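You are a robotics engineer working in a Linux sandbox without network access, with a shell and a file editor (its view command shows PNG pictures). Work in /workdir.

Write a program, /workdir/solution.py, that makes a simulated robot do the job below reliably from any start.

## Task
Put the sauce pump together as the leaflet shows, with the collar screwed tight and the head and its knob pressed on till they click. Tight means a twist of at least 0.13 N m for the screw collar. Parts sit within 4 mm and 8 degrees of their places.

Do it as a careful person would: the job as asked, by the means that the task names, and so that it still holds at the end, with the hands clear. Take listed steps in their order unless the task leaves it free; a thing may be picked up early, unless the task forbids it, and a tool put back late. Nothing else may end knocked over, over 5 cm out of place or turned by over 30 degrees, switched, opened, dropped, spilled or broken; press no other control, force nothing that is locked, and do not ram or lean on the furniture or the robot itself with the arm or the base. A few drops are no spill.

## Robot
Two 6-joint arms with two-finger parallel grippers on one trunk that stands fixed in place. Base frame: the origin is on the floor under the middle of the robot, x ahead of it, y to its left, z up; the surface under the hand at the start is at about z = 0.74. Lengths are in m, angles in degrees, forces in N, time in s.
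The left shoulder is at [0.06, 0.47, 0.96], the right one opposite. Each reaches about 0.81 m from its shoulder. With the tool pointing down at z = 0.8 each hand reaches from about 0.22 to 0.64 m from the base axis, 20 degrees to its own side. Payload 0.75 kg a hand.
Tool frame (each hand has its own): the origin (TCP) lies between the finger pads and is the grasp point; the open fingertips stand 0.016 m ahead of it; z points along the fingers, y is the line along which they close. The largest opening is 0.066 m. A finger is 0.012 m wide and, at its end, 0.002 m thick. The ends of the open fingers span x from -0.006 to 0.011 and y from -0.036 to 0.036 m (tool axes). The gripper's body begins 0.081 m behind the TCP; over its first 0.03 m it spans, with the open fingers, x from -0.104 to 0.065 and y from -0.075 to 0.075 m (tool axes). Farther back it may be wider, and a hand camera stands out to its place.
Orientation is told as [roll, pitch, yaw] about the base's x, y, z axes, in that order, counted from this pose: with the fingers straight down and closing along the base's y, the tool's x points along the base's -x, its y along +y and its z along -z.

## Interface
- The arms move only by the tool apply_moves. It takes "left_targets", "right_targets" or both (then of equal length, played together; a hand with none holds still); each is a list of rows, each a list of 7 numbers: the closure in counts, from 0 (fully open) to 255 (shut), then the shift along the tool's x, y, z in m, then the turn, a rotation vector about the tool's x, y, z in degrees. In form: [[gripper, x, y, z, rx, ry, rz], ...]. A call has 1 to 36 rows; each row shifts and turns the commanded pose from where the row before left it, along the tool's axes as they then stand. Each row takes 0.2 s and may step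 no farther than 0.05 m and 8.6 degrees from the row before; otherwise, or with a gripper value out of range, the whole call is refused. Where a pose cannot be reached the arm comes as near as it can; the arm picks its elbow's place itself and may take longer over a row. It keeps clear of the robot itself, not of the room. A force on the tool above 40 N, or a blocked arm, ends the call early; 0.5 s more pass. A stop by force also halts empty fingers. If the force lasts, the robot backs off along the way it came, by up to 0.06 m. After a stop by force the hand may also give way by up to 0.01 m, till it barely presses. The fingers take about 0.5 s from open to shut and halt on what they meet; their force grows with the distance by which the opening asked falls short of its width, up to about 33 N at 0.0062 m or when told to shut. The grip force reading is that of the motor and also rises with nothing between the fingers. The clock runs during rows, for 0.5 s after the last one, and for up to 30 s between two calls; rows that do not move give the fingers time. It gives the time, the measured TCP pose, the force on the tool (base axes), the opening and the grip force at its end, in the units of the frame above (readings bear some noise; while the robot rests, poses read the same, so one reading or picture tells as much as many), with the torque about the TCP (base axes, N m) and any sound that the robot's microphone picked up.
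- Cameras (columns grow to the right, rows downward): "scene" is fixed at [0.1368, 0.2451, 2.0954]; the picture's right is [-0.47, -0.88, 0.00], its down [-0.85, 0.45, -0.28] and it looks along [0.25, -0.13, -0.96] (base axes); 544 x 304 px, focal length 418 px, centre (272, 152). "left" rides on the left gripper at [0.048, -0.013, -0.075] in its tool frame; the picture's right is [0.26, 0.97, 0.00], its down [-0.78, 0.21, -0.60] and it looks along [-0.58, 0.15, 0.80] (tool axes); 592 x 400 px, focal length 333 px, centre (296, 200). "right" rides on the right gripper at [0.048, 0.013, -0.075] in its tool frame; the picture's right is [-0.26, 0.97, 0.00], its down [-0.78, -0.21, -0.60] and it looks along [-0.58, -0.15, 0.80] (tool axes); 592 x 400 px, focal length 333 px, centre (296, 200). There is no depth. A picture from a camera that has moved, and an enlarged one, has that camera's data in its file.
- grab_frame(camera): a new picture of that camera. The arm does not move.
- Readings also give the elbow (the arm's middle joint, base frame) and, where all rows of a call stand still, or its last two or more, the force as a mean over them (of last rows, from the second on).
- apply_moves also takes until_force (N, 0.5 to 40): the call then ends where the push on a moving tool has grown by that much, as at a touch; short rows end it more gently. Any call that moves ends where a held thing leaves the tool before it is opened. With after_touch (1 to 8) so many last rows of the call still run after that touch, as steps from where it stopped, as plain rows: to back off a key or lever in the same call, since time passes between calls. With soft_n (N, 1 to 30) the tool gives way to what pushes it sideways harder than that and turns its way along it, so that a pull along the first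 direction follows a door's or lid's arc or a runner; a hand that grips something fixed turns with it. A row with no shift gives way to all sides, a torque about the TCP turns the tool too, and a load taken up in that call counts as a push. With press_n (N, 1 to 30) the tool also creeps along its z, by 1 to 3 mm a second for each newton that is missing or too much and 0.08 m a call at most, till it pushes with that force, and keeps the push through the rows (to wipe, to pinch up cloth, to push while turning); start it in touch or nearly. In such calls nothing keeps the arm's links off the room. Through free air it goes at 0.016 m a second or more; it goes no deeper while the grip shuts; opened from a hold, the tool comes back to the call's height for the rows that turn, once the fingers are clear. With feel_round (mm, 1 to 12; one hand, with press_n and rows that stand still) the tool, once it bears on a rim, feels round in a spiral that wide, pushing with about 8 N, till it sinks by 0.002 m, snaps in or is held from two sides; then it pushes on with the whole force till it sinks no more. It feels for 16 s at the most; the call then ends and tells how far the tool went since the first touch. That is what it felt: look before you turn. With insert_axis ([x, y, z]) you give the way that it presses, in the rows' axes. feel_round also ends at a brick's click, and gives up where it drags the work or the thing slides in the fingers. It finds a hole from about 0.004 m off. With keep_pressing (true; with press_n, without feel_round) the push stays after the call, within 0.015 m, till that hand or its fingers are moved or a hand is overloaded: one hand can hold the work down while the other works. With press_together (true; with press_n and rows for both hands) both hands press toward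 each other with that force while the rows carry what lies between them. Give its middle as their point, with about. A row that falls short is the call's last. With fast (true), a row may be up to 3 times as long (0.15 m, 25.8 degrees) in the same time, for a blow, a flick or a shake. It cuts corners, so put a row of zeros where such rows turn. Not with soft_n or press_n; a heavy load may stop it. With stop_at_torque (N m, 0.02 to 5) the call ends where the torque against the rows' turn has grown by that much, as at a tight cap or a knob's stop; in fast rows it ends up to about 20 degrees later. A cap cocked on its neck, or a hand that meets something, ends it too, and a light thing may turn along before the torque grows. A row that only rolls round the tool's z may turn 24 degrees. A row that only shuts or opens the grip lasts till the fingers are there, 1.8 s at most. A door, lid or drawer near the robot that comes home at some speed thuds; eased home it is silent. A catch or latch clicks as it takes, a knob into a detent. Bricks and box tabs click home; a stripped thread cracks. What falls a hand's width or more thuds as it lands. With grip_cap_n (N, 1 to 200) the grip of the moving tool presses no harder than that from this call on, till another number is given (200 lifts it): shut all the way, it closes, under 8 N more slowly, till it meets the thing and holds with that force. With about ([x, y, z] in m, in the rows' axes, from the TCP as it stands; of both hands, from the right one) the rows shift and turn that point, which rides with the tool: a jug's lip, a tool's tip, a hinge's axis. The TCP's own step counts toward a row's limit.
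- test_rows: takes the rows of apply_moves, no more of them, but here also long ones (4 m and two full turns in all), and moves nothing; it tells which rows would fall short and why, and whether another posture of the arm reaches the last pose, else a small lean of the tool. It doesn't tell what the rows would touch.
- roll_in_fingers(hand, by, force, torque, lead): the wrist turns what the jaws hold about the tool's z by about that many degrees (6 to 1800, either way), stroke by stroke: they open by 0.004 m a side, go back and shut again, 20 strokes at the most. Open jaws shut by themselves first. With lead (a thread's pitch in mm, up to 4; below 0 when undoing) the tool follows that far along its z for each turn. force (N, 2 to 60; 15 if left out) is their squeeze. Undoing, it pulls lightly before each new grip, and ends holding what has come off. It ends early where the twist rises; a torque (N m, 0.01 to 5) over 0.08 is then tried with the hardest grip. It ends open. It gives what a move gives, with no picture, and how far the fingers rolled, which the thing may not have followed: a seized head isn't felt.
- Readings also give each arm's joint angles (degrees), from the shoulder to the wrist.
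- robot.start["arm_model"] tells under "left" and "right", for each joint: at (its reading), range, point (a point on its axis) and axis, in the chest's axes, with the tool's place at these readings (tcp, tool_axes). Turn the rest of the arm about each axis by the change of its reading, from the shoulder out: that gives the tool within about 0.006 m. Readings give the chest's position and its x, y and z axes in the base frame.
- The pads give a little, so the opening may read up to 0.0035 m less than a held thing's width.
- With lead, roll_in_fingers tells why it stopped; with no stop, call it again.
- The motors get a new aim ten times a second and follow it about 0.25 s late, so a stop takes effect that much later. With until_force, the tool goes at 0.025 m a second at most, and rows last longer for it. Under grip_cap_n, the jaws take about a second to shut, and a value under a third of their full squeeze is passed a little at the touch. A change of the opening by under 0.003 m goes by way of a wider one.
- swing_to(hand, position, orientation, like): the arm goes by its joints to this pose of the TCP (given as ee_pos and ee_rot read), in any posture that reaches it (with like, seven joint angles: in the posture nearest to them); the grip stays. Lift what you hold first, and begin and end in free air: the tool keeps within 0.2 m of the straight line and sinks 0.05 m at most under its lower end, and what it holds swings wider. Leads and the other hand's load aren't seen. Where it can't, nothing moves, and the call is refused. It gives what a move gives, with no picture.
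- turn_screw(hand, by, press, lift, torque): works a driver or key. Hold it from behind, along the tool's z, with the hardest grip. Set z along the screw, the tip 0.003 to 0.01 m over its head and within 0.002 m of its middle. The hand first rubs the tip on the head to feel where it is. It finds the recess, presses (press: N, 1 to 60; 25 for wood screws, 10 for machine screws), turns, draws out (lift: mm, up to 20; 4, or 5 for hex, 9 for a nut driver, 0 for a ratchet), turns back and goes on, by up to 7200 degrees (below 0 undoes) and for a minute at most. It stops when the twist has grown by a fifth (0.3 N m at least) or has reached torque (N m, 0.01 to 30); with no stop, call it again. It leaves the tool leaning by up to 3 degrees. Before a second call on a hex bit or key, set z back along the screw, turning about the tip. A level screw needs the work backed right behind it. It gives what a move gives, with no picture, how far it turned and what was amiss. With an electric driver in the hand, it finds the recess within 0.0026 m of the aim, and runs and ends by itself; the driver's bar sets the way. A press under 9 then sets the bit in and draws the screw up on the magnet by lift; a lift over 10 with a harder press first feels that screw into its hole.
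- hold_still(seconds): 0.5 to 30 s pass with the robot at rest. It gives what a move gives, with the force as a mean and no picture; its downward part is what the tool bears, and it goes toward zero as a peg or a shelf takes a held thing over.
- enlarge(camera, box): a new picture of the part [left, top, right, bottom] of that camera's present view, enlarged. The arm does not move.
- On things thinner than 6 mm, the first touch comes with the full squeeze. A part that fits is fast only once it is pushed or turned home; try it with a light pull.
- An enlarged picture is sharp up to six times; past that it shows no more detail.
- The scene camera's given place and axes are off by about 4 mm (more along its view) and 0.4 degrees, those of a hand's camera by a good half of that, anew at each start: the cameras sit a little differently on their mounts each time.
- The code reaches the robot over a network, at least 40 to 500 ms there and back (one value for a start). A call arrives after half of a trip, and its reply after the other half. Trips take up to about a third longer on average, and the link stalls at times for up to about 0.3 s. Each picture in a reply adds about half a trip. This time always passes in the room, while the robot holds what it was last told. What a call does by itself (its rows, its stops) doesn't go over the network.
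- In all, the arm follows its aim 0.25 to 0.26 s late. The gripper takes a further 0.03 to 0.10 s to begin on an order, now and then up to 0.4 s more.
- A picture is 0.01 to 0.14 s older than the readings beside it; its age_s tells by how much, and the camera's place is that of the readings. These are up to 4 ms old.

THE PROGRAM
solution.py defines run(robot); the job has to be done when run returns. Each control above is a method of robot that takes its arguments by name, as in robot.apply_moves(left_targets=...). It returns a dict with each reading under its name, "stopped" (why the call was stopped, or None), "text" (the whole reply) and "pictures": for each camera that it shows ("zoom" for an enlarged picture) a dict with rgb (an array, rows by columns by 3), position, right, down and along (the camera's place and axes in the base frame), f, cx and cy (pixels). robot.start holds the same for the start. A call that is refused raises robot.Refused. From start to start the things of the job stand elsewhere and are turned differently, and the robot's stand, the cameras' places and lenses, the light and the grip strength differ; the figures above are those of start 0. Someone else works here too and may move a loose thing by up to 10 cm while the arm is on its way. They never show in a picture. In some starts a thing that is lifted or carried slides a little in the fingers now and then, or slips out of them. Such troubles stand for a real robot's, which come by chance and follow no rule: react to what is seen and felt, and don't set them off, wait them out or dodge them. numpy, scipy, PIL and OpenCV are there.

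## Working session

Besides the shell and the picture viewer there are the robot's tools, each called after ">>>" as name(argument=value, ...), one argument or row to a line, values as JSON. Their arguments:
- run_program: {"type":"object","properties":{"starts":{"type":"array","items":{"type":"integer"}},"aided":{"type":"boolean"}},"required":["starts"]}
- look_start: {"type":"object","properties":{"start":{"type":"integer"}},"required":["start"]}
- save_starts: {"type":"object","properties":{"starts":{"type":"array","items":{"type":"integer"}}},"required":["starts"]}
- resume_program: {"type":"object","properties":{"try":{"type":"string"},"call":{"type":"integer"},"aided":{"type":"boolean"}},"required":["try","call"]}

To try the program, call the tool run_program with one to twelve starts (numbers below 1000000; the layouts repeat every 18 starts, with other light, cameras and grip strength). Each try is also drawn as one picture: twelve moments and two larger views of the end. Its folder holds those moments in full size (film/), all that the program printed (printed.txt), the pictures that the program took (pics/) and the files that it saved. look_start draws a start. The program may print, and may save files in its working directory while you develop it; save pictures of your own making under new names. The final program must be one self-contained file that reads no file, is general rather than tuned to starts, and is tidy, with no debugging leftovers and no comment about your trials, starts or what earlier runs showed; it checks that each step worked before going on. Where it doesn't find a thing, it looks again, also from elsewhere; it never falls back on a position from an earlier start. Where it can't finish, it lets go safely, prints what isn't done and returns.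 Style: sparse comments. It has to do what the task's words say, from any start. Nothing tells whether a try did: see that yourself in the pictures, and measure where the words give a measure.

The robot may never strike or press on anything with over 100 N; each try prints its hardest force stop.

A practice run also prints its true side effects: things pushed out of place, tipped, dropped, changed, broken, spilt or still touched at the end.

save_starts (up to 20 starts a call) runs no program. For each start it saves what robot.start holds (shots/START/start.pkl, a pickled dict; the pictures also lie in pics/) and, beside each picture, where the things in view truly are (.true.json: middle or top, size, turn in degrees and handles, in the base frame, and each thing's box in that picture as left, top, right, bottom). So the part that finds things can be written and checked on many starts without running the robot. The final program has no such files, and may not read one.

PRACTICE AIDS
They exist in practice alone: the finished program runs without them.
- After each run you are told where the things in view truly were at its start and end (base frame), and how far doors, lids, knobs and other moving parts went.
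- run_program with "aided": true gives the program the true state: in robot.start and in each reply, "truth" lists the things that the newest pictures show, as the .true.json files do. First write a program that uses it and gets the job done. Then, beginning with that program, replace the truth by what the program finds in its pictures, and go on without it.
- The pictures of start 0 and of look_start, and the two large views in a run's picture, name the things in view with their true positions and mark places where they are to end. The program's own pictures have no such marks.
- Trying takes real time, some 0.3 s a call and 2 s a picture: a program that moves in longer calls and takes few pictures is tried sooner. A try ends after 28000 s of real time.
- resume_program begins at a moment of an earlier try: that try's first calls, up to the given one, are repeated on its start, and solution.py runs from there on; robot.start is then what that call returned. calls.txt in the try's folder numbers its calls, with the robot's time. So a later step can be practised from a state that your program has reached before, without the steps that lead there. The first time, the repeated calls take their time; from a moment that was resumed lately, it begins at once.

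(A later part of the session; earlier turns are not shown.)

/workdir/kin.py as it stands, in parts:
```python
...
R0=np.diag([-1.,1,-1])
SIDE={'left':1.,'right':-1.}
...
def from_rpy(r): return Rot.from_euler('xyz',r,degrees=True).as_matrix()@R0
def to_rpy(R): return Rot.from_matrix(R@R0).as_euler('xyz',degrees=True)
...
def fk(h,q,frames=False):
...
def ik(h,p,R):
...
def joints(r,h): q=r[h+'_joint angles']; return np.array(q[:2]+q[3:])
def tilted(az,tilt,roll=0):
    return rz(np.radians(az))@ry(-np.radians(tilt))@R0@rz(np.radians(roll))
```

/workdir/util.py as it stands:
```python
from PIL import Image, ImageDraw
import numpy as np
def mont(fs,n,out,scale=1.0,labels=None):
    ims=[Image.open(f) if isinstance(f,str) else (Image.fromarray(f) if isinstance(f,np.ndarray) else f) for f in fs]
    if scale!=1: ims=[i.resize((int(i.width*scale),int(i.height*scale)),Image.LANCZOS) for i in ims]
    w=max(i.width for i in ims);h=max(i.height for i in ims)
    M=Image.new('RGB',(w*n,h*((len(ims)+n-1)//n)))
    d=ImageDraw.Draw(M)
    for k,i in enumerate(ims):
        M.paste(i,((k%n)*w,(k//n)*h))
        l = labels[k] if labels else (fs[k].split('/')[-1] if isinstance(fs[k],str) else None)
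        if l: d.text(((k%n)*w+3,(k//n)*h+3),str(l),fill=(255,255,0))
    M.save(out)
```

```bash
cd /workdir; cat > exp_base.py <<'EOF'
import pickle, time
LOG=[]
def call(robot,name,quiet=False,**k):
    try: r=getattr(robot,name)(**k)
    except robot.Refused as e:
        print(name,'REFUSED',e); return None
    LOG.append((name,k,{a:({c:{x:y for x,y in p.items() if x!='rgb'} for c,p in b.items()} if a=='pictures' else b) for a,b in r.items()}))
    return r
def save(): pickle.dump(LOG,open('log.pkl','wb'))
def swing(robot,h,p,R):
    q=ik(h,p,R)
    if q is None: print('no ik',p); return None
    return call(robot,'swing_to',hand=h,position=[float(x) for x in p],orientation=[float(x) for x in to_rpy(R)],like=[float(x) for x in np.insert(q,2,0)])
EOF
cat > e1.py <<'EOF'
def run(robot):
    rng=np.random.default_rng(1)
    swing(robot,'right',[0.3,-0.4,1.0],tilted(20,20))
    swing(robot,'left',[0.35,0.05,1.05],tilted(-45,45))
    swing(robot,'right',[0.5,-0.3,1.05],tilted(110,55))
    call(robot,'grab_frame',camera='right')
    swing(robot,'left',[0.5,0.05,1.05],tilted(-10,45))
    swing(robot,'right',[0.42,-0.25,1.05],tilted(90,55))
    call(robot,'grab_frame',camera='right')
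    call(robot,'grab_frame',camera='scene')
    for h,o in (('left','right'),('right','left')):
        s=SIDE[h]
        swing(robot,o,[0.25,-0.45*s,1.0],tilted(0,0))
        n=0
        while n<20:
            tilt=rng.uniform(0,50); az=-s*rng.uniform(10,80)
            R=tilted(az,tilt,rng.uniform(-15,15))
            z=rng.uniform(0.9,1.05)
            look=R@[-.58,.15*s,.8]
            tgt=np.array([rng.uniform(.45,.6),rng.uniform(-.15,.15),0.8])
            back=min((z-.78)/max(-look[2],.05),0.35)*np.hypot(*look[:2])
            p=tgt-back*look/np.hypot(*look[:2]); p[2]=z
            q=ik(h,p,R)
            if q is None or q[2]<35 or abs(q[4])>110 or abs(q[3])>120 or p[0]<.25 or (z<.93 and tilt>30): continue
            r=swing(robot,h,p,R)
            if r is None: continue
            call(robot,'hold_still',seconds=0.5)
            call(robot,'grab_frame',camera=h)
            n+=1
    save()
EOF
cat kin.py exp_base.py e1.py > solution.py
```

```text
(no output)
```

>>> run_program(
  starts=[0],
  aided=true,
)

```text
start 0: the program ran to its end; ended at 151 s after 130 calls; force stops 0; side effects: none; picture: runs/005_start0/film.png
truly, at the start (base frame, m): pump barrel middle [0.628, -0.06, 0.806], turned 132.0 degrees; valve ball middle [0.549, 0.345, 0.758], turned -34.0 degrees; pump spring middle [0.343, 0.125, 0.77], turned -33.0 degrees; pump plunger middle [0.535, 0.25, 0.8], turned -90.0 degrees; screw collar middle [0.525, 0.169, 0.771], turned -20.0 degrees; pump head middle [0.507, -0.213, 0.768], turned -5.0 degrees; push knob middle [0.353, 0.001, 0.75], turned 101.0 degrees; sauce crock middle [0.505, 0.01, 0.804], turned -90.0 degrees; green prep board middle [0.535, 0.01, 0.749], turned -90.0 degrees; brown drumette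 middle [0.47, -0.438, 0.758], turned -176.0 degrees
truly, at the end (base frame, m): pump barrel middle [0.628, -0.06, 0.806], turned 132.0 degrees; valve ball middle [0.549, 0.345, 0.758], turned -34.0 degrees; pump spring middle [0.343, 0.125, 0.77], turned -33.0 degrees; pump plunger middle [0.535, 0.25, 0.8], turned -90.0 degrees; screw collar middle [0.525, 0.169, 0.771], turned -20.0 degrees; pump head middle [0.507, -0.213, 0.768], turned -5.0 degrees; push knob middle [0.353, 0.001, 0.75], turned 101.0 degrees; sauce crock middle [0.505, 0.01, 0.804], turned -90.0 degrees; green prep board middle [0.535, 0.01, 0.749], turned -90.0 degrees
```

```bash
cd /workdir; d=$(ls -d runs/* | tail -1); cat $d/printed.txt | cut -c1-300; ls $d; python3 -c "
from util import *
import glob
fs=sorted(glob.glob('$d/pics/*.png'))
mont(fs[3:6],3,'pics/m1.png')
mont(fs[6:],8,'pics/m2.png',0.4)
"
```

```text
calls.txt
film
film.png
log.pkl
pics
printed.txt
solution.py
```

View /workdir/pics/m1.png

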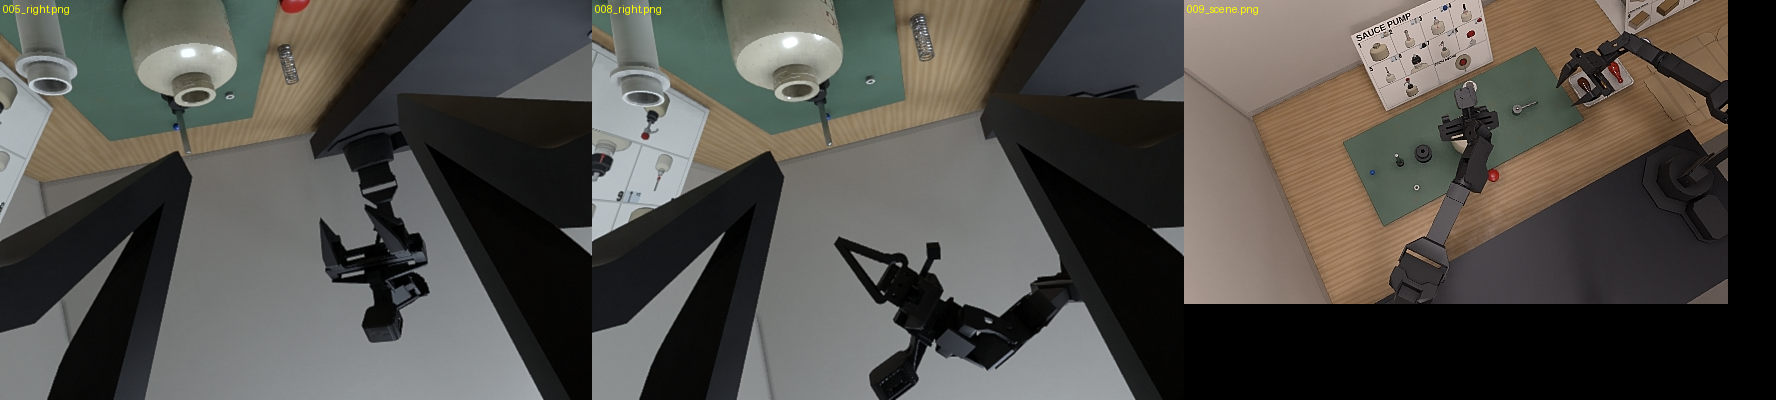

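View /workdir/pics/m2.png

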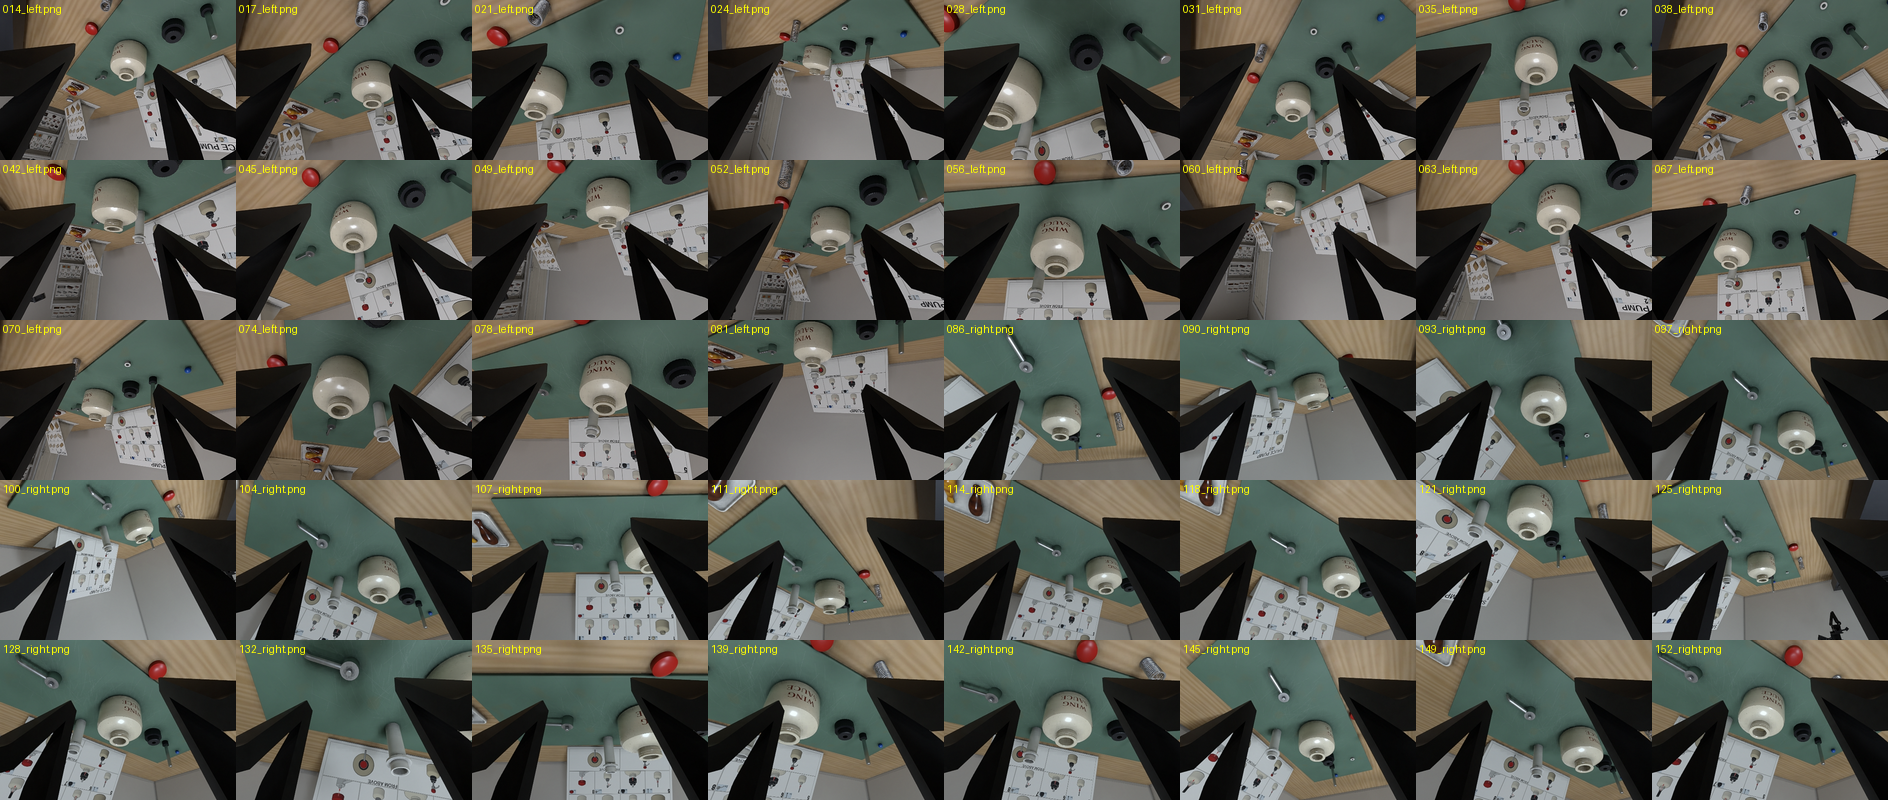

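```bash
cd /workdir; cat > an1.py <<'EOF'
from kin import *
from util import *
import pickle,glob,cv2,json
d='runs/005_start0'
L=pickle.load(open(d+'/log.pkl','rb'))
fs=sorted(glob.glob(d+'/pics/*.png'))[3:]
G=[i for i,l in enumerate(L) if l[0]=='grab_frame']
views=[]
for f,i in zip(fs,G):
    n,k,r=L[i]; c=k['camera']; p=r['pictures'][c]
    if i<10: continue
    views.append(dict(f=f,h=c,pic=p,truth=r['truth'],read=L[i-1][2],cmd=L[i-2][1]))
pickle.dump(views,open('views0.pkl','wb'))
def proj(p,X):
    D=np.asarray(X)-p['position']; z=D@p['along']
    return np.stack([p['cx']+p['f']*(D@p['right'])/z,p['cy']+p['f']*(D@p['down'])/z],-1)
print(views[0]['truth'][:3]); print(views[0]['pic'])
print(open(views[0]['f'].replace('.png','.json')).read())
ims=[]
for v in [views[i] for i in (0,2,6,9,22,24)]:
    im=cv2.imread(v['f'])[:,:,::-1].copy()
    t=np.linspace(0,2*np.pi,60)
    for (x,y,z,r) in [(.505,.01,.75,.06),(.505,.01,.858,.022),(.525,.169,.75,.029),(.353,.001,.75,.02),(.549,.345,.758,.008),(.628,-.06,.862,.016)]:
        u=proj(v['pic'],np.c_[x+r*np.cos(t),y+r*np.sin(t),z+0*t]); cv2.polylines(im,[np.int32(u*16)],True,(255,255,0),1,cv2.LINE_AA,4)
    ims.append(im)
mont(ims,3,'pics/m1.png')
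EOF
python3 an1.py
```

```text
[{'name': 'pump barrel', 'centre': [0.628, -0.06, 0.806], 'size': [0.045, 0.045, 0.112], 'yaw': 132.0, 'tilt': 0, 'foot_top_z': [0.75, 0.862]}, {'name': 'pump spring', 'centre': [0.343, 0.125, 0.77], 'size': [0.023, 0.022, 0.06], 'yaw': -33.0, 'tilt': 0, 'foot_top_z': [0.74, 0.8]}, {'name': 'pump plunger', 'centre': [0.535, 0.25, 0.8], 'size': [0.024, 0.024, 0.1], 'yaw': -90.0, 'tilt': 0, 'foot_top_z': [0.75, 0.85]}]
{'position': array([0.3063, 0.3035, 1.0812]), 'right': array([ 0.7844,  0.5893, -0.1935]), 'down': array([ 0.4454, -0.318 ,  0.837 ]), 'along': array([ 0.4317, -0.7428, -0.5119]), 'f': 333.2, 'cx': 296.0, 'cy': 200.0, 'age_s': 0.019}
{"position": [0.3063, 0.3035, 1.0812], "right": [0.7844, 0.5893, -0.1935], "down": [0.4454, -0.318, 0.837], "along": [0.4317, -0.7428, -0.5119], "f": 333.2, "cx": 296.0, "cy": 200.0, "age_s": 0.019}
```

View /workdir/pics/m1.png

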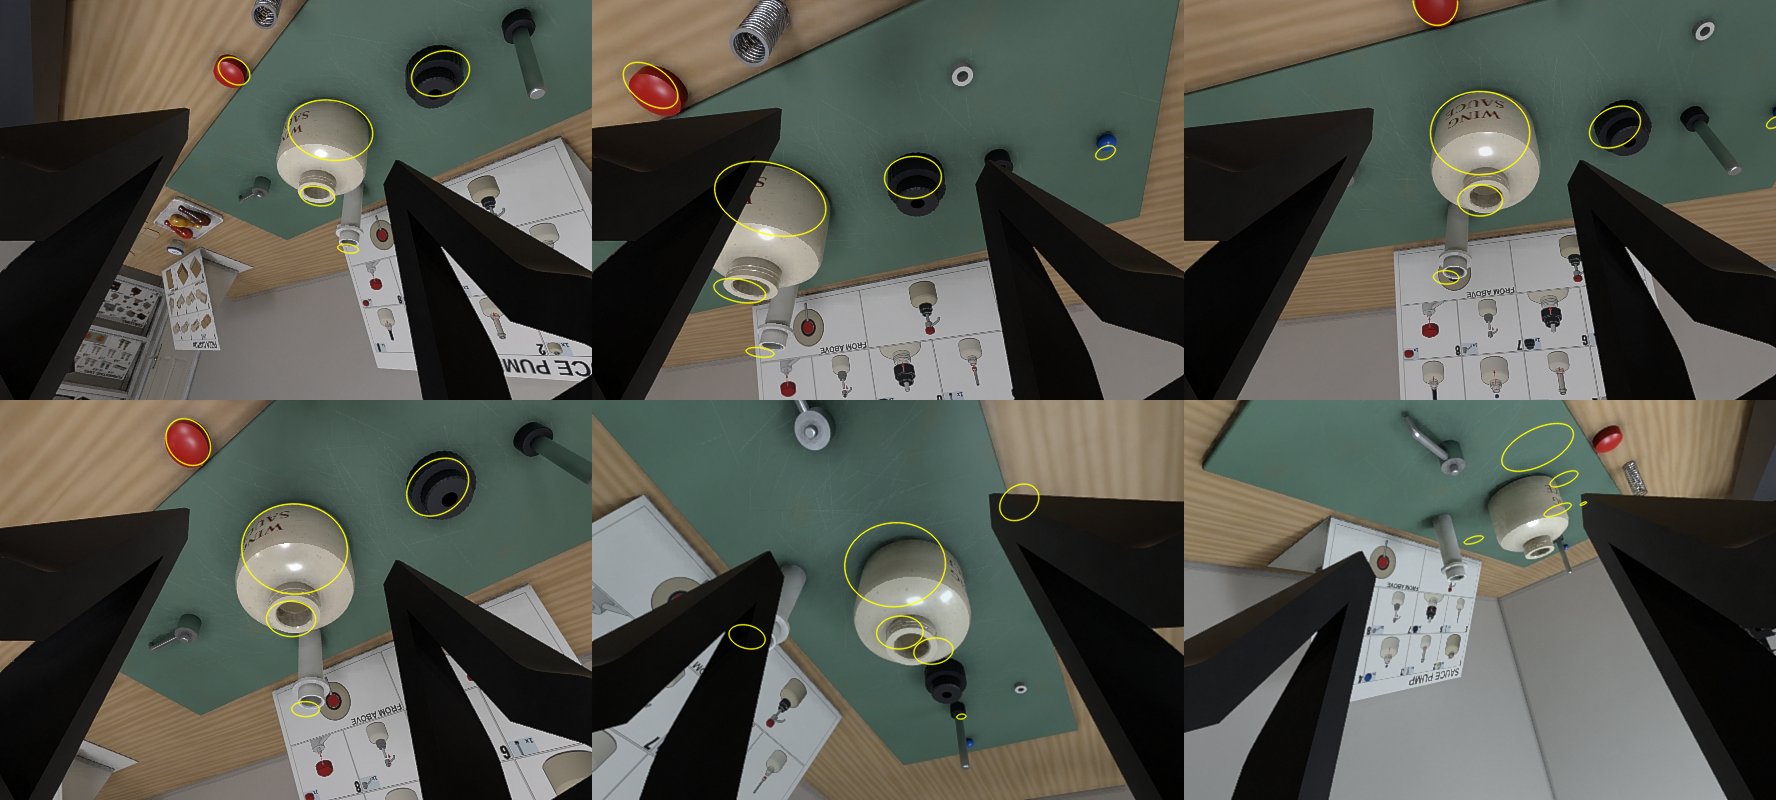

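```bash
cd /workdir; python3 -c "
import pickle
V=pickle.load(open('views0.pkl','rb'))
for v in V[:2]:
    print([(t['name'],t.get('box')) for t in v['truth']], set(k for t in v['truth'] for k in t))
from util import *
from PIL import Image
ims=[]
for i,b in ((9,(200,80,400,250)),(4,(0,120,200,290)),(19,(170,0,370,170)),(36-4+5,(140,80,340,250))):
    ims.append(Image.open(V[i]['f']).crop(b).resize((800,680),Image.BICUBIC))
mont(ims[:2],2,'pics/m1.png')
"
```

```text
[('pump barrel', None), ('pump spring', None), ('pump plunger', None), ('screw collar', None), ('pump head', None), ('push knob', None), ('yellow drumette', None), ('brown drumette', None), ('oblong dish', None), ('red drumette', None), ('sauce crock', None), ('green prep board', None), ('dip tub', None)] {'yaw', 'name', 'tilt', 'foot_top_z', 'size', 'centre'}
[('pump barrel', None), ('pump spring', None), ('pump plunger', None), ('screw collar', None), ('pump head', None), ('push knob', None), ('sauce crock', None), ('yellow drumette', None), ('brown drumette', None), ('oblong dish', None), ('red drumette', None), ('green prep board', None), ('dip tub', None)] {'yaw', 'name', 'tilt', 'foot_top_z', 'size', 'centre'}
```

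View /workdir/pics/m1.png

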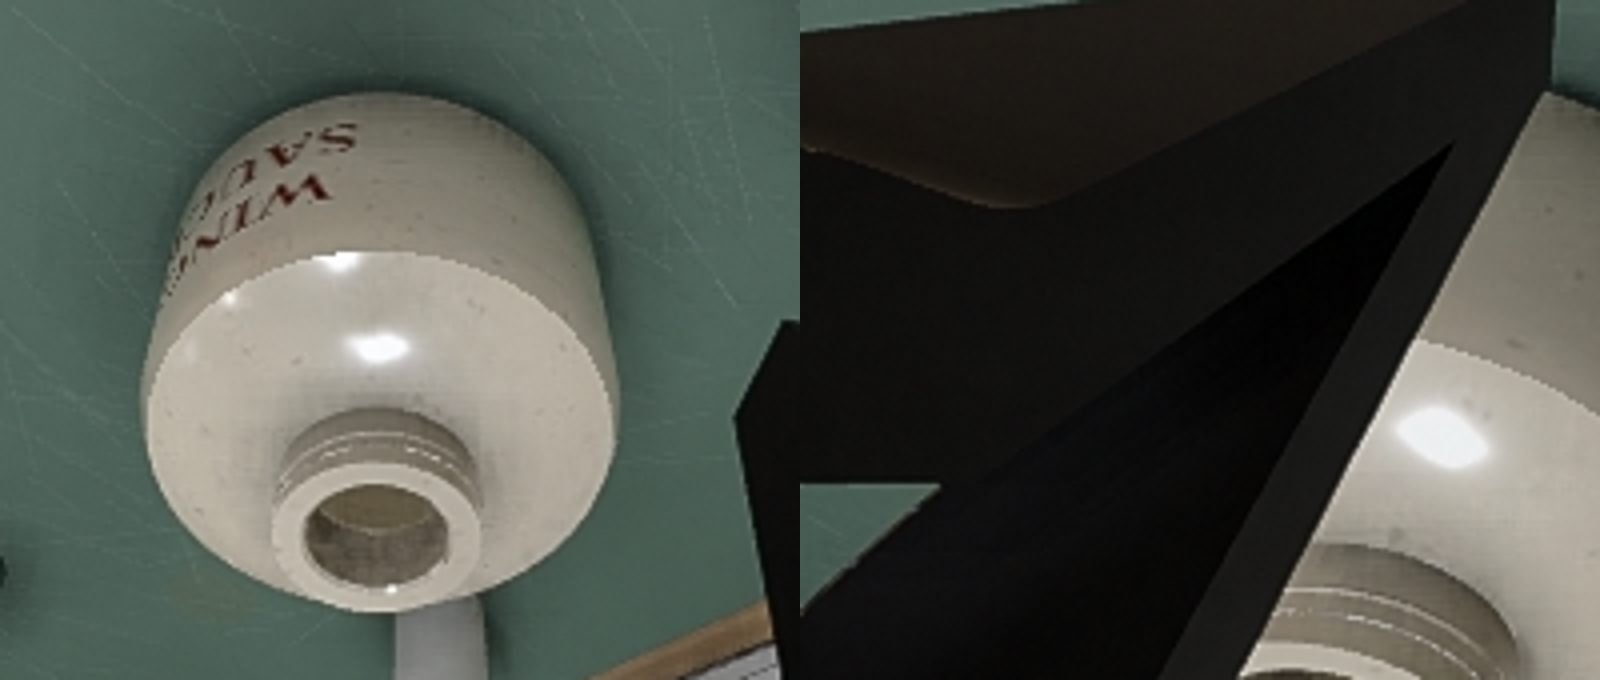

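```bash
cd /workdir; cat > vis.py <<'EOF'
import numpy as np, cv2
from scipy.spatial.transform import Rotation as Rot
from scipy.optimize import least_squares
from scipy.ndimage import map_coordinates
def unit(v): return v/np.linalg.norm(v,axis=-1,keepdims=True)
def rotv(v): return Rot.from_rotvec(v).as_matrix()
class View:
    def __init__(s,pic,rgb=None):
        s.rgb=pic['rgb'] if rgb is None else rgb
        s.p=np.array(pic['position'],float)
        s.R=Rot.from_matrix(np.array([pic['right'],pic['down'],pic['along']]).T).as_matrix()
        s.f=pic['f']; s.c=np.array([pic['cx'],pic['cy']])-.5
        s.img=cv2.GaussianBlur(s.rgb.astype(np.float32),(0,0),.8)
    def project(s,X,p=None,R=None):
        D=(np.asarray(X)-(s.p if p is None else p))@(s.R if R is None else R)
        return s.c+s.f*D[...,:2]/np.maximum(D[...,2:],1e-3)
    def rays(s,u,R=None):
        u=np.asarray(u,float)
        return unit(np.concatenate([(u-s.c)/s.f,np.ones(u.shape[:-1]+(1,))],-1))@(s.R if R is None else R).T
    def on_plane(s,u,z):
        d=s.rays(u); return s.p+d*((z-s.p[2])/d[...,2:])
def frame(axis):
    a=unit(np.asarray(axis,float)); e=unit(np.cross([0,1.,0] if abs(a[1])<.9 else [1.,0,0],a))
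    return np.array([e,np.cross(a,e),a]).T
def inside(prof,P,m):
    r=np.hypot(P[...,0],P[...,1]); z=P[...,2]; out=np.zeros(r.shape,bool)
    for (r0,z0),(r1,z1) in zip(prof,np.roll(prof,-1,0)):
        if z0!=z1: out^=((z0>z)!=(z1>z))&(r<r0+(z-z0)*(r1-r0)/(z1-z0))
    return out
def lathe(prof,rings,walls,eye,step):
    """points, tangents, tags in the part's frame"""
    P=[];T=[];N=[];K=[]
    for i in rings:
        r,z=prof[i]; t=np.linspace(0,2*np.pi,int(np.clip(2*np.pi*r/step,12,90)),endpoint=False)
        a=unit(prof[i]-prof[i-1]);b=unit(prof[(i+1)%len(prof)]-prof[i]); n=unit(np.array([a[1]+b[1],-a[0]-b[0]]))
        P.append(np.c_[r*np.cos(t),r*np.sin(t),z+0*t]);T.append(np.c_[-np.sin(t),np.cos(t),0*t]);N.append(np.c_[n[0]*np.cos(t),n[0]*np.sin(t),n[1]+0*t])
        K.append(np.c_[i+0*t,0*t])
    for i in walls:
        (r0,z0),(r1,z1)=prof[i],prof[i+1]; k=(r1-r0)/(z1-z0)
        c=(r0+k*(eye[2]-z0))/np.hypot(eye[0],eye[1])
        if abs(c)>=1: continue
        w=np.linspace(0,1,int(np.clip(abs(z1-z0)/step,2,40))+2)[1:-1]
        for sg in (-1,1):
            t=np.arctan2(eye[1],eye[0])+sg*np.arccos(c); e=np.array([np.cos(t),np.sin(t),0])
            P.append(np.outer(r0+w*(r1-r0),e)+np.outer(z0+w*(z1-z0),[0,0,1])); T.append(np.tile(unit(k*e+[0,0,1]),(len(w),1))); N.append(np.tile(e,(len(w),1)))
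            K.append(np.c_[i+0*w,w])
    P,T,N,K=map(np.concatenate,(P,T,N,K))
    d=unit(eye-P); size=np.hypot(np.ptp(prof[:,1]),2*prof[:,0].max())
    hid=inside(prof,(P+N*4e-4)[:,None]+d[:,None]*(size*np.linspace(.08,1,36)**2)[:,None],0).any(1)
    return P[~hid],T[~hid],K[~hid]
def search(img,u,t,reach):
    n=np.c_[-t[:,1],t[:,0]]; o=np.arange(-reach-1,reach+1.01,.5)
    pts=u[:,None,None]+n[:,None,None]*o[None,:,None,None]+t[:,None,None]*np.array([-1.5,0,1.5])[None,None,:,None]
    q=pts.reshape(len(u),-1,2).astype(np.float32)
    v=cv2.remap(img,q[...,0],q[...,1],cv2.INTER_LINEAR,borderMode=cv2.BORDER_REPLICATE).reshape(len(u),len(o),3,-1).mean(2)
    g=np.linalg.norm(v[:,2:]-v[:,:-2],axis=-1); o=o[1:-1]
    peak=(g[:,1:-1]>=g[:,:-2])&(g[:,1:-1]>g[:,2:])
    sc=np.where(peak,np.sqrt(g[:,1:-1])*np.exp(-.5*(o[1:-1]/(.7*reach))**2),0)
    j=sc.argmax(1)+1; i=np.arange(len(u)); a,b,c=g[i,j-1],g[i,j],g[i,j+1]
    off=o[j]+.25*(a-c)/np.minimum(a-2*b+c,-1e-6)
    return n,np.where(sc.max(1)>0,off,0),np.where(sc.max(1)>0,b,0)
def board_rim(v):
    I=cv2.GaussianBlur(v.rgb.astype(np.float32),(0,0),1.0); r,g,b=I[...,0],I[...,1],I[...,2]
    ch=(g-r)/(g+r+10)
    green=(ch>.03)&(g>b-3)&(g>25); wood=(ch<-.045)&((r-b)/(r+b+10)>.14)&(r>50)&(ch>-.25)
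    k=np.ones((5,5),np.uint8)
    green=cv2.morphologyEx(green.astype(np.uint8),cv2.MORPH_OPEN,k); wood=cv2.morphologyEx(wood.astype(np.uint8),cv2.MORPH_OPEN,k)
    k=np.ones((11,11),np.uint8)
    near=(cv2.dilate(green,k)&cv2.dilate(wood,k))>0
    d=g-r; U=[]
    for ax in (0,1):
        e=np.roll(d,-1,ax); m=near&((d>0)!=(e>0)); m[-1]=m[:,-1]=False
        y,x=np.nonzero(m); w=d[m]/(d[m]-e[m]); U.append(np.c_[x+w*ax,y+w*(1-ax)])
    return np.concatenate(U)
def rim_error(p,D,c,yaw=0,half=(.16,.38),z=(.74,.75)):
    """angles between rays and the outline of the board"""
    co,si=np.cos(yaw),np.sin(yaw); A=np.array([[co,-si,0],[si,co,0],[0,0,1]])
    p=(p-[c[0],c[1],0])@A; D=D@A; E=[]
    for ax in (0,1):
        for sg in (-1,1):
            a=np.zeros(3); a[ax]=sg*half[ax]; a[2]=z[0] if sg*p[ax]>half[ax] else z[1]
            t=np.zeros(3); t[1-ax]=1
            n=unit(np.cross(a-p,t)); n*=np.sign(n[ax]*sg)*np.sign(p[2]-a[2])
            E.append(D@n)
    return np.max(E,0)
EOF
cat > an2.py <<'EOF'
from kin import *
from util import *
from vis import *
import pickle
V=pickle.load(open('views0.pkl','rb'))
CROCK=np.array([(0,0),(.06,0),(.06,.07),(.056,.081),(.024,.092),(.024,.108),(.0165,.108),(.0165,.09),(0,.09)])
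C=np.array([.505,.01,.75])
def fitview(v,prof,reaches,U):
    for reach in reaches:
        P,T,K=lathe(prof,[1,3,5,6],[1],v.p-C,.004); X=P+C
        u=v.project(X); t=unit(v.project(X+T*1e-4)-u)
        n,off,g=search(v.img,u,t,reach); tgt=u+n*off[:,None]
        ok=(g>2)&(u>3).all(1)&(u<[588,396]).all(1)
        def res(x):
            p=v.p+x[:3];R=rotv(x[3:])@v.R
            return np.r_[v.f*rim_error(p,v.rays(U,R),(.535,.01)),(((v.project(X,p,R)-tgt)*n).sum(1))[ok]]
        x=least_squares(res,np.zeros(6),loss='cauchy',f_scale=reach/6,x_scale=.01).x
        v.p=v.p+x[:3]; v.R=rotv(x[3:])@v.R
    return X,K,tgt,n,ok
VS=[]
for d in V:
    v=View(d['pic'],cv2.imread(d['f'])[:,:,::-1].copy()); v.p0=v.p.copy(); v.R0=v.R.copy(); VS.append(v)
    U=v.U=board_rim(v)[::3]
    x=np.zeros(6)
    for fs in (20,8,3,1):
        x=least_squares(lambda x:np.r_[v.f*rim_error(v.p+x[:3],v.rays(U,rotv(x[3:])@v.R),(.535,.01)),x[:3]/.01*fs*.5,x[3:]/.06*fs*.5],x,loss='cauchy',f_scale=fs,x_scale=.01).x
    v.p=v.p+x[:3]; v.R=rotv(x[3:])@v.R
    fitview(v,CROCK,(12,8,5,3),U)
for it in range(4):
    M=[fitview(v,CROCK,(3,2),v.U) for v in VS]
    def mk(y):
        p=CROCK.copy(); p[1,0]=y[0];p[3]=y[1:3];p[5,0]=y[3];p[6,0]=y[4];p[5,1]=p[6,1]=y[5];p[2,0]=y[6];p[1,1]=y[7]; return p
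    def res(y):
        p=mk(y); o=[]
        for v,(X,K,tgt,n,ok) in zip(VS,M):
            i=K[:,0].astype(int); rzv=p[i]*(1-K[:,1:])+p[i+1]*K[:,1:]
            Y=np.c_[unit((X-C)[:,:2])*rzv[:,:1],rzv[:,1]]+C
            o.append(((v.project(Y)-tgt)*n).sum(1)[ok])
        return np.concatenate(o)
    r=least_squares(res,[CROCK[1,0],*CROCK[3],CROCK[5,0],CROCK[6,0],CROCK[5,1],CROCK[2,0],CROCK[1,1]],loss='cauchy',f_scale=.4,x_scale=.001)
    CROCK=mk(r.x); print(np.round(r.x,4),np.median(abs(r.fun)))
ims=[]
for d,v,m in zip(V,VS,M):
    d['p'],d['R'],d['p0'],d['R0']=v.p,v.R,v.p0,v.R0
    e=v.f*rim_error(v.p,v.rays(v.U),(.535,.01))
    d['q']=(np.median(abs(e)),np.median(abs(((v.project(m[0])-m[2])*m[3]).sum(1))))
    print(d['h'],np.round(joints(d['read'],d['h'])),np.round((v.p-v.p0)*1000,1),np.round(Rot.from_matrix(v.R@v.R0.T).as_rotvec(degrees=True),2),len(e),np.round(d['q'],2))
pickle.dump(V,open('views0.pkl','wb'))
EOF
time python3 an2.py
```

```text
[ 0.0599  0.0561  0.0785  0.0242  0.0164  0.1082  0.0604 -0.0005] 0.41462995424370125
[ 0.0599  0.0574  0.0767  0.0242  0.0163  0.1083  0.0605 -0.0005] 0.30945610400578744
[ 0.0599  0.0575  0.0765  0.0242  0.0163  0.1085  0.0605 -0.0004] 0.25400731546320365
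[ 0.0599  0.0576  0.0765  0.0242  0.0163  0.1085  0.0605 -0.0004] 0.24038510593857898
left [ 29.  -9. 109.  20.  65. -43.] [-4.   9.1  3.5] [ 0.26 -1.96 -1.2 ] 238 [0.06 0.18]
left [ 49.   1. 109.   6.  55. -13.] [-6.   8.4  4.9] [-0.11 -1.57 -1.68] 251 [0.07 0.3 ]
left [ 42.   5. 108.  -3.  57.   7.] [-7.2  7.6  2.4] [-0.3  -1.43 -2.06] 289 [0.09 0.38]
left [ -30.  -28.  154.   53.   67. -120.] [-10.4  10.6  -2.6] [ 1.78 -1.5  -0.27] 208 [0.13 0.39]
left [38. 32. 74.  0. 73. -8.] [-4.6  5.5  4.3] [-0.1  -1.35 -1.83] 242 [0.05 0.3 ]
left [ 28.  -3. 104.   5.  75. -46.] [-2.7  8.   4.7] [ 0.09 -1.58 -1.73] 345 [0.05 0.16]
left [60. 25. 62. -7. 87. 33.] [-8.9  3.7  5.1] [-0.29 -1.09 -1.9 ] 263 [0.06 0.19]
left [ 48.  -3.  99.   1.  75. -16.] [-5.1  7.   5.7] [-0.1  -1.4  -1.73] 291 [0.06 0.21]
left [ 20.   7. 116.  52.  42. -93.] [-2.2 10.4  0.5] [ 1.06 -2.13 -0.65] 165 [0.05 0.27]
left [48. 23. 69.  0. 83. -3.] [-5.5  4.9  4.4] [-0.19 -1.37 -1.71] 261 [0.05 0.19]
left [ 46.  -9. 135.  23.  14. -38.] [-5.5 10.3  2. ] [ 0.56 -2.21 -1.22] 113 [0.1 0.3]
left [ 25.  -3. 121.  28.  45. -68.] [-2.8 10.1  2.6] [ 0.63 -2.07 -1.15] 237 [0.06 0.25]
left [57. 31. 67. -3. 77. 40.] [-9.   2.5  4.8] [-0.31 -1.08 -1.84] 276 [0.07 0.27]
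left [ -21.  -12.  127.   52.   72. -114.] [-4.  13.5  0. ] [ 1.46 -1.57 -0.43] 159 [0.03 0.25]
left [ 47.   1. 102.   9.  55. -16.] [-5.6  7.1  3.9] [ 0.07 -1.83 -1.43] 203 [0.07 0.25]
left [ 51. -10. 110.  -2.  73.  22.] [-9.2  6.   1.9] [-0.41 -1.42 -1.75] 274 [0.22 0.2 ]
left [  1. -25. 144.  34.  51. -78.] [-7.7  8.8 -0.9] [ 1.22 -2.1  -0.78] 264 [0.11 0.36]
left [ 34.  35.  61.   7.  78. -54.] [-0.2  6.6  5.2] [-0.02 -1.53 -1.55] 253 [0.05 0.23]
left [57. 22. 82. -4. 60. 27.] [-8.3  5.1  3.9] [-0.17 -1.39 -1.96] 207 [0.07 0.31]
left [ 73. -19. 139. -59.  39.  75.] [-10.3   9.    1.1] [ 0.84 -0.6  -2.62] 164 [0.09 0.24]
right [ 30.   0. 111.  12.  56. -53.] [3.5 2.1 1.7] [-5.38 -1.72  4.03] 286 [0.06 0.2 ]
right [  3. -13. 141.  56.  44. -95.] [-4.8  1.2  0.2] [-4.81  0.46  5.64] 147 [0.07 0.28]
right [ 40.  27.  62.   2.  89. -37.] [2.4 5.5 4.4] [-5.31 -2.52  1.69] 283 [0.07 0.18]
right [ 38.  -6. 109.   1.  71. -20.] [4.9 1.7 1.1] [-5.18 -2.34  3.18] 296 [0.1  0.23]
right [-18. -10. 122.  50.  72. -97.] [-3.6  4.5 -1.2] [-5.2   2.05  4.4 ] 194 [0.06 0.22]
right [48.  5. 99. -1. 72.  1.] [5.2 2.  0.5] [-4.59 -3.08  3.16] 233 [0.12 0.21]
right [ 62.   3. 102. -11.  67.  55.] [ 3.9 -2.2 -1.5] [-3.27 -4.14  3.5 ] 268 [0.06 0.44]
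right [ 14. -26. 139.  18.  54. -62.] [ 0.4 -0.1  0.8] [-5.68 -0.57  4.24] 349 [0.11 0.6 ]
right [ 44. -19. 116.  -1.  73.   4.] [ 7.1 -0.2 -0.3] [-4.78 -2.81  2.58] 251 [0.14 0.21]
right [ 44.  -8. 106.  -1.  76.   2.] [6.7 1.  0.1] [-4.82 -2.73  2.6 ] 222 [0.09 0.19]
right [ 45.   0. 104.   6.  46. -25.] [2.9 2.7 1.1] [-4.96 -3.01  3.3 ] 203 [0.05 0.19]
right [ -8. -14. 122.  33.  73. -99.] [-1.3  1.7  1.2] [-5.63  1.43  3.93] 247 [0.05 0.25]
right [54.  9. 97. -1. 61.  7.] [3.8 1.9 1. ] [-4.33 -3.43  3.38] 156 [0.05 0.18]
right [36. 33. 69. -1. 75. 14.] [ 2.1 -0.5 -3. ] [-4.76 -2.68  3.49] 203 [0.04 0.64]
right [ 63.  11. 111. -18.  49.  64.] [ 2.  -1.  -0.6] [-3.05 -3.69  4.9 ] 267 [0.07 0.43]
right [61. 30. 72. -3. 66. 20.] [ 1.4  3.9 -0.4] [-3.99 -4.08  3.07] 150 [0.1  0.35]
right [61. 26. 74. -6. 75. 34.] [ 3.   2.7 -0.3] [-3.76 -3.91  2.82] 177 [0.06 0.23]
right [ 27.   1.  96.   7.  76. -45.] [4.2 3.2 1.5] [-5.69 -1.61  2.77] 347 [0.06 0.27]
right [ 35.  -3. 109.   1.  68. -13.] [5.3 1.2 0.5] [-5.18 -2.03  3.45] 228 [0.09 0.24]
right [59. 22. 74. -2. 78. 16.] [3.3 3.9 0.5] [-4.07 -3.83  2.37] 176 [0.07 0.2 ]
real	0m49.061s
user	0m45.081s
sys	0m0.946s
```

```bash
cd /workdir; cat > an3.py <<'EOF'
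from kin import *
from vis import *
import pickle
np.set_printoptions(precision=2,suppress=True,linewidth=160)
V=pickle.load(open('views0.pkl','rb'))
def grav(h,q):
    p,R,P,A=fk(h,q,True)
    pts=[((P[1]+P[2])/2+ (P[2]-P[1])*.2,.8,1),(P[2]+(P[3]-P[2])*.35,.35,2),(P[2]+(P[3]-P[2])*.85,.45,3),(P[3]+R[:,2]*.05,.1,4),(P[3]+R[:,2]*.11-R[:,0]*.015,.55,5)]
    return np.array([sum(np.cross(x-P[j],[0,0,-9.81*m])@A[j] for x,m,k in pts if k>=j) for j in range(6)])
for h in SIDE:
    W=[d for d in V if d['h']==h]
    for d in W:
        r=d['read']; d['tp']=np.array(r[h+'_ee_pos']); d['tR']=from_rpy(r[h+'_ee_rot']); d['q']=joints(r,h); d['g']=grav(h,d['q'])
    print(np.array([d['g'] for d in W]).mean(0),np.array([d['g'] for d in W]).std(0))
    def res(x,mode):
        o=[]
        for d in W:
            dq=x[:6]+mode[0]*x[6:12]*d['g']+mode[1]*x[18:24]*np.tanh(d['g']/.02)
            p0,Ra=fk(h,d['q']); p1,Rb=fk(h,d['q']+dq)
            D=Rb@Ra.T
            p=p1+D@(d['p0']-p0)+Rb@x[12:15]*.001; R=Rb@rotv(np.radians(x[15:18]))@Rb.T@D@d['R0']
            o.append(np.r_[(d['p']-p)*1000,Rot.from_matrix(d['R']@R.T).as_rotvec(degrees=True)*5])
        return np.r_[np.ravel(o),x[:12]*.05,x[12:15]*.3,x[15:18]*3,x[18:]*.1]
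    for mode in ((0,0),(1,0),(1,1)):
        r=least_squares(res,np.zeros(24),args=(mode,),loss='soft_l1')
        e=r.fun[:len(W)*6].reshape(-1,6)/[1,1,1,5,5,5]
        print(h,mode,'off',r.x[:6],'sag',r.x[6:12],'cam',r.x[12:18],'bl',r.x[18:],'\n   rms',e.std(0),'med',np.median(abs(e),0))
    print('cmd-read')
    for d in W:
        qc=ik(h,d['cmd']['position'],from_rpy(d['cmd']['orientation']))
        print(d['q']-qc,d['g'])
EOF
python3 an3.py
```

```text
[ 0.    4.77  3.37 -0.09  0.12 -0.  ] [0.   1.94 0.21 0.19 0.15 0.  ]
left (0, 0) off [ 0.29 -0.52  0.81 -0.44 -1.39 -1.53] sag [ 0. -0. -0.  0.  0.  0.] cam [ 6.79 -0.79 -7.28 -0.27  0.02  0.  ] bl [0. 0. 0. 0. 0. 0.] 
   rms [1.12 1.18 1.56 0.12 0.13 0.12] med [0.55 0.6  1.33 0.06 0.03 0.08]
left (1, 0) off [ 0.34 -1.    0.84 -0.53 -1.45 -1.43] sag [-0.    0.08 -0.   -0.43  0.26 11.9 ] cam [ 6.91 -0.56 -7.14 -0.18  0.08 -0.  ] bl [0. 0. 0. 0. 0. 0.] 
   rms [1.14 1.21 1.25 0.15 0.09 0.08] med [0.49 0.44 0.81 0.11 0.07 0.05]
left (1, 1) off [ 0.33 -0.82  0.65 -0.52 -1.39 -1.43] sag [ 0.    0.08  0.01 -0.54  0.59  0.52] cam [ 6.9  -0.55 -7.09 -0.19  0.09 -0.  ] bl [ 0.   -0.2   0.16  0.03 -0.12  0.3 ] 
   rms [1.14 1.27 1.24 0.13 0.09 0.08] med [0.51 0.45 0.8  0.09 0.07 0.06]
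cmd-read
[ 0.11  1.58  0.13 -0.21 -0.22 -0.08] [ 0.    3.8   3.58 -0.24  0.2   0.01]
[ 0.01  0.27  0.44 -0.06  0.41 -0.08] [ 0.    4.7   3.43 -0.06  0.24  0.  ]
[ 0.17  0.25  0.61  0.07 -0.29 -0.23] [ 0.    5.04  3.31  0.03  0.18 -0.  ]
[ 0.39  0.84 -0.09 -0.4  -0.63  0.24] [ 0.    1.02  2.7  -0.42 -0.26 -0.  ]
[-0.01  0.5   0.64 -0.03 -0.08 -0.04] [ 0.    7.48  3.36 -0.01  0.09  0.  ]
[ 0.07  1.65  0.13 -0.03 -0.39 -0.06] [ 0.    4.31  3.44 -0.11  0.1   0.  ]
[ 0.01  0.49  0.65  0.04 -0.15 -0.29] [ 0.    7.13  3.53  0.12  0.13 -0.  ]
[ 0.25  1.8  -0.07 -0.43  0.14  0.5 ] [ 0.    4.44  3.56 -0.03  0.18 -0.  ]
[ 0.13  0.29 -0.08 -0.18  0.13 -0.09] [ 0.    5.04  3.13 -0.32  0.01 -0.  ]
[-0.04  0.39  0.68 -0.1  -0.21 -0.07] [ 0.    6.93  3.53 -0.01  0.13  0.  ]
[ 0.04  1.6  -0.24 -0.87  0.44  0.93] [ 0.    3.49  3.24 -0.07  0.42 -0.01]
[ 0.11  0.13  0.84 -0.22 -0.42 -0.  ] [ 0.    4.11  3.28 -0.24  0.18 -0.  ]
[-0.27  0.43  0.69  0.38 -0.34 -0.57] [0.   7.56 3.46 0.08 0.1  0.  ]
[ 0.18  1.53 -0.19 -0.55  0.17  0.03] [ 0.    3.    3.1  -0.48 -0.16 -0.01]
[-0.2   0.48  0.25  0.16  0.76 -0.42] [ 0.    4.88  3.63 -0.1   0.31  0.  ]
[ 0.04  1.72 -0.15  0.05  0.06 -0.02] [0.   3.63 3.51 0.05 0.16 0.  ]
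[-0.01  1.2  -0.25 -0.26  0.44  0.13] [ 0.    1.73  3.19 -0.3   0.07  0.  ]
[-0.07  0.22  1.09 -0.   -0.61 -0.06] [ 0.    7.84  3.5  -0.14  0.12 -0.  ]
[-0.25  2.48  0.04  0.43  0.2  -0.59] [0.   6.84 3.54 0.07 0.24 0.01]
[-0.38  1.4  -0.24  0.83  0.16 -0.6 ] [ 0.    2.52  3.34  0.32  0.04 -0.01]
[ 0.    4.87  3.41 -0.06  0.13 -0.  ] [0.   1.68 0.17 0.17 0.11 0.  ]
right (0, 0) off [ 1.75  0.21  0.12 -5.52  0.52 -0.23] sag [-0. -0. -0. -0. -0.  0.] cam [-6.25 -0.08 -1.3  -0.03  0.55 -0.02] bl [0. 0. 0. 0. 0. 0.] 
   rms [1.21 1.17 1.09 0.11 0.18 0.12] med [0.65 0.88 0.69 0.07 0.09 0.05]
right (1, 0) off [ 1.75  0.24  0.97 -5.57  0.49 -0.22] sag [ 0.   -0.01 -0.28 -0.14  0.93 -2.06] cam [-6.17  0.13 -0.88 -0.07  0.53 -0.02] bl [0. 0. 0. 0. 0. 0.] 
   rms [1.25 1.14 1.02 0.11 0.17 0.12] med [0.66 0.85 0.73 0.06 0.08 0.05]
right (1, 1) off [ 1.75  0.2   0.78 -5.58  0.48 -0.22] sag [ 0.   -0.01 -0.27 -0.14  0.87  0.11] cam [-6.19  0.13 -0.89 -0.08  0.53 -0.02] bl [ 0.    0.05  0.19 -0.    0.02 -0.07] 
   rms [1.25 1.15 1.01 0.11 0.17 0.12] med [0.65 0.84 0.73 0.06 0.08 0.05]
cmd-read
[-0.07  0.17  0.68 -0.36  0.33  0.3 ] [ 0.    4.59  3.38 -0.15  0.19 -0.01]
[ 0.06  1.57 -0.12 -0.31  0.28  0.  ] [ 0.    2.75  2.95 -0.34 -0.08  0.  ]
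[-0.21  0.17  1.11  0.2  -0.4  -0.26] [ 0.    7.2   3.49 -0.08  0.09  0.  ]
[ 0.01  1.85 -0.12  0.03  0.3  -0.38] [ 0.    4.    3.45 -0.04  0.14 -0.  ]
[ 0.22  1.69 -0.1  -0.38  0.08 -0.03] [ 0.    3.37  3.2  -0.49 -0.12  0.01]
[-0.18  0.06  0.74  0.11 -0.05 -0.15] [ 0.    5.1   3.44  0.01  0.14 -0.  ]
[-0.2   2.11  0.09  0.19  0.04 -0.41] [0.   4.93 3.42 0.17 0.13 0.  ]
[ 0.37  1.25 -0.1  -0.51  0.32  0.78] [ 0.    1.8   3.33 -0.2   0.16 -0.  ]
[-0.51  0.15  0.55  0.47 -0.14 -0.82] [0.   2.76 3.57 0.01 0.19 0.  ]
[ 0.19  0.06  0.7  -0.2  -0.2   0.24] [ 0.    3.83  3.52  0.01  0.15 -0.  ]
[-0.12  0.1   0.76 -0.13  0.24  0.13] [ 0.    4.91  3.69 -0.07  0.38 -0.01]
[ 0.21  1.52  0.07 -0.44 -0.47  0.18] [ 0.    2.97  3.26 -0.39 -0.05 -0.  ]
[-0.17  0.21  0.57  0.19  0.31 -0.63] [0.   5.58 3.49 0.02 0.22 0.  ]
[ 0.15  0.24  0.85  0.2  -0.48 -0.32] [ 0.    7.66  3.43  0.03  0.11 -0.  ]
[-0.29  2.12  0.12  0.27 -0.13 -0.44] [ 0.    5.32  3.03  0.18  0.11 -0.  ]
[ 0.08  0.33  0.79  0.03 -0.26  0.07] [0.   7.53 3.54 0.05 0.21 0.  ]
[-0.09  2.69  0.01  0.14 -0.06 -0.14] [ 0.    7.15  3.48  0.1   0.13 -0.  ]
[ 0.14  2.15 -0.13 -0.09 -0.05  0.11] [ 0.    4.8   3.5  -0.13  0.13  0.  ]
[-0.05  2.   -0.08 -0.06  0.19 -0.21] [ 0.    4.28  3.42 -0.03  0.15 -0.  ]
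[-0.05  0.32  0.64  0.09 -0.22 -0.46] [ 0.    6.85  3.54  0.05  0.15 -0.  ]
```

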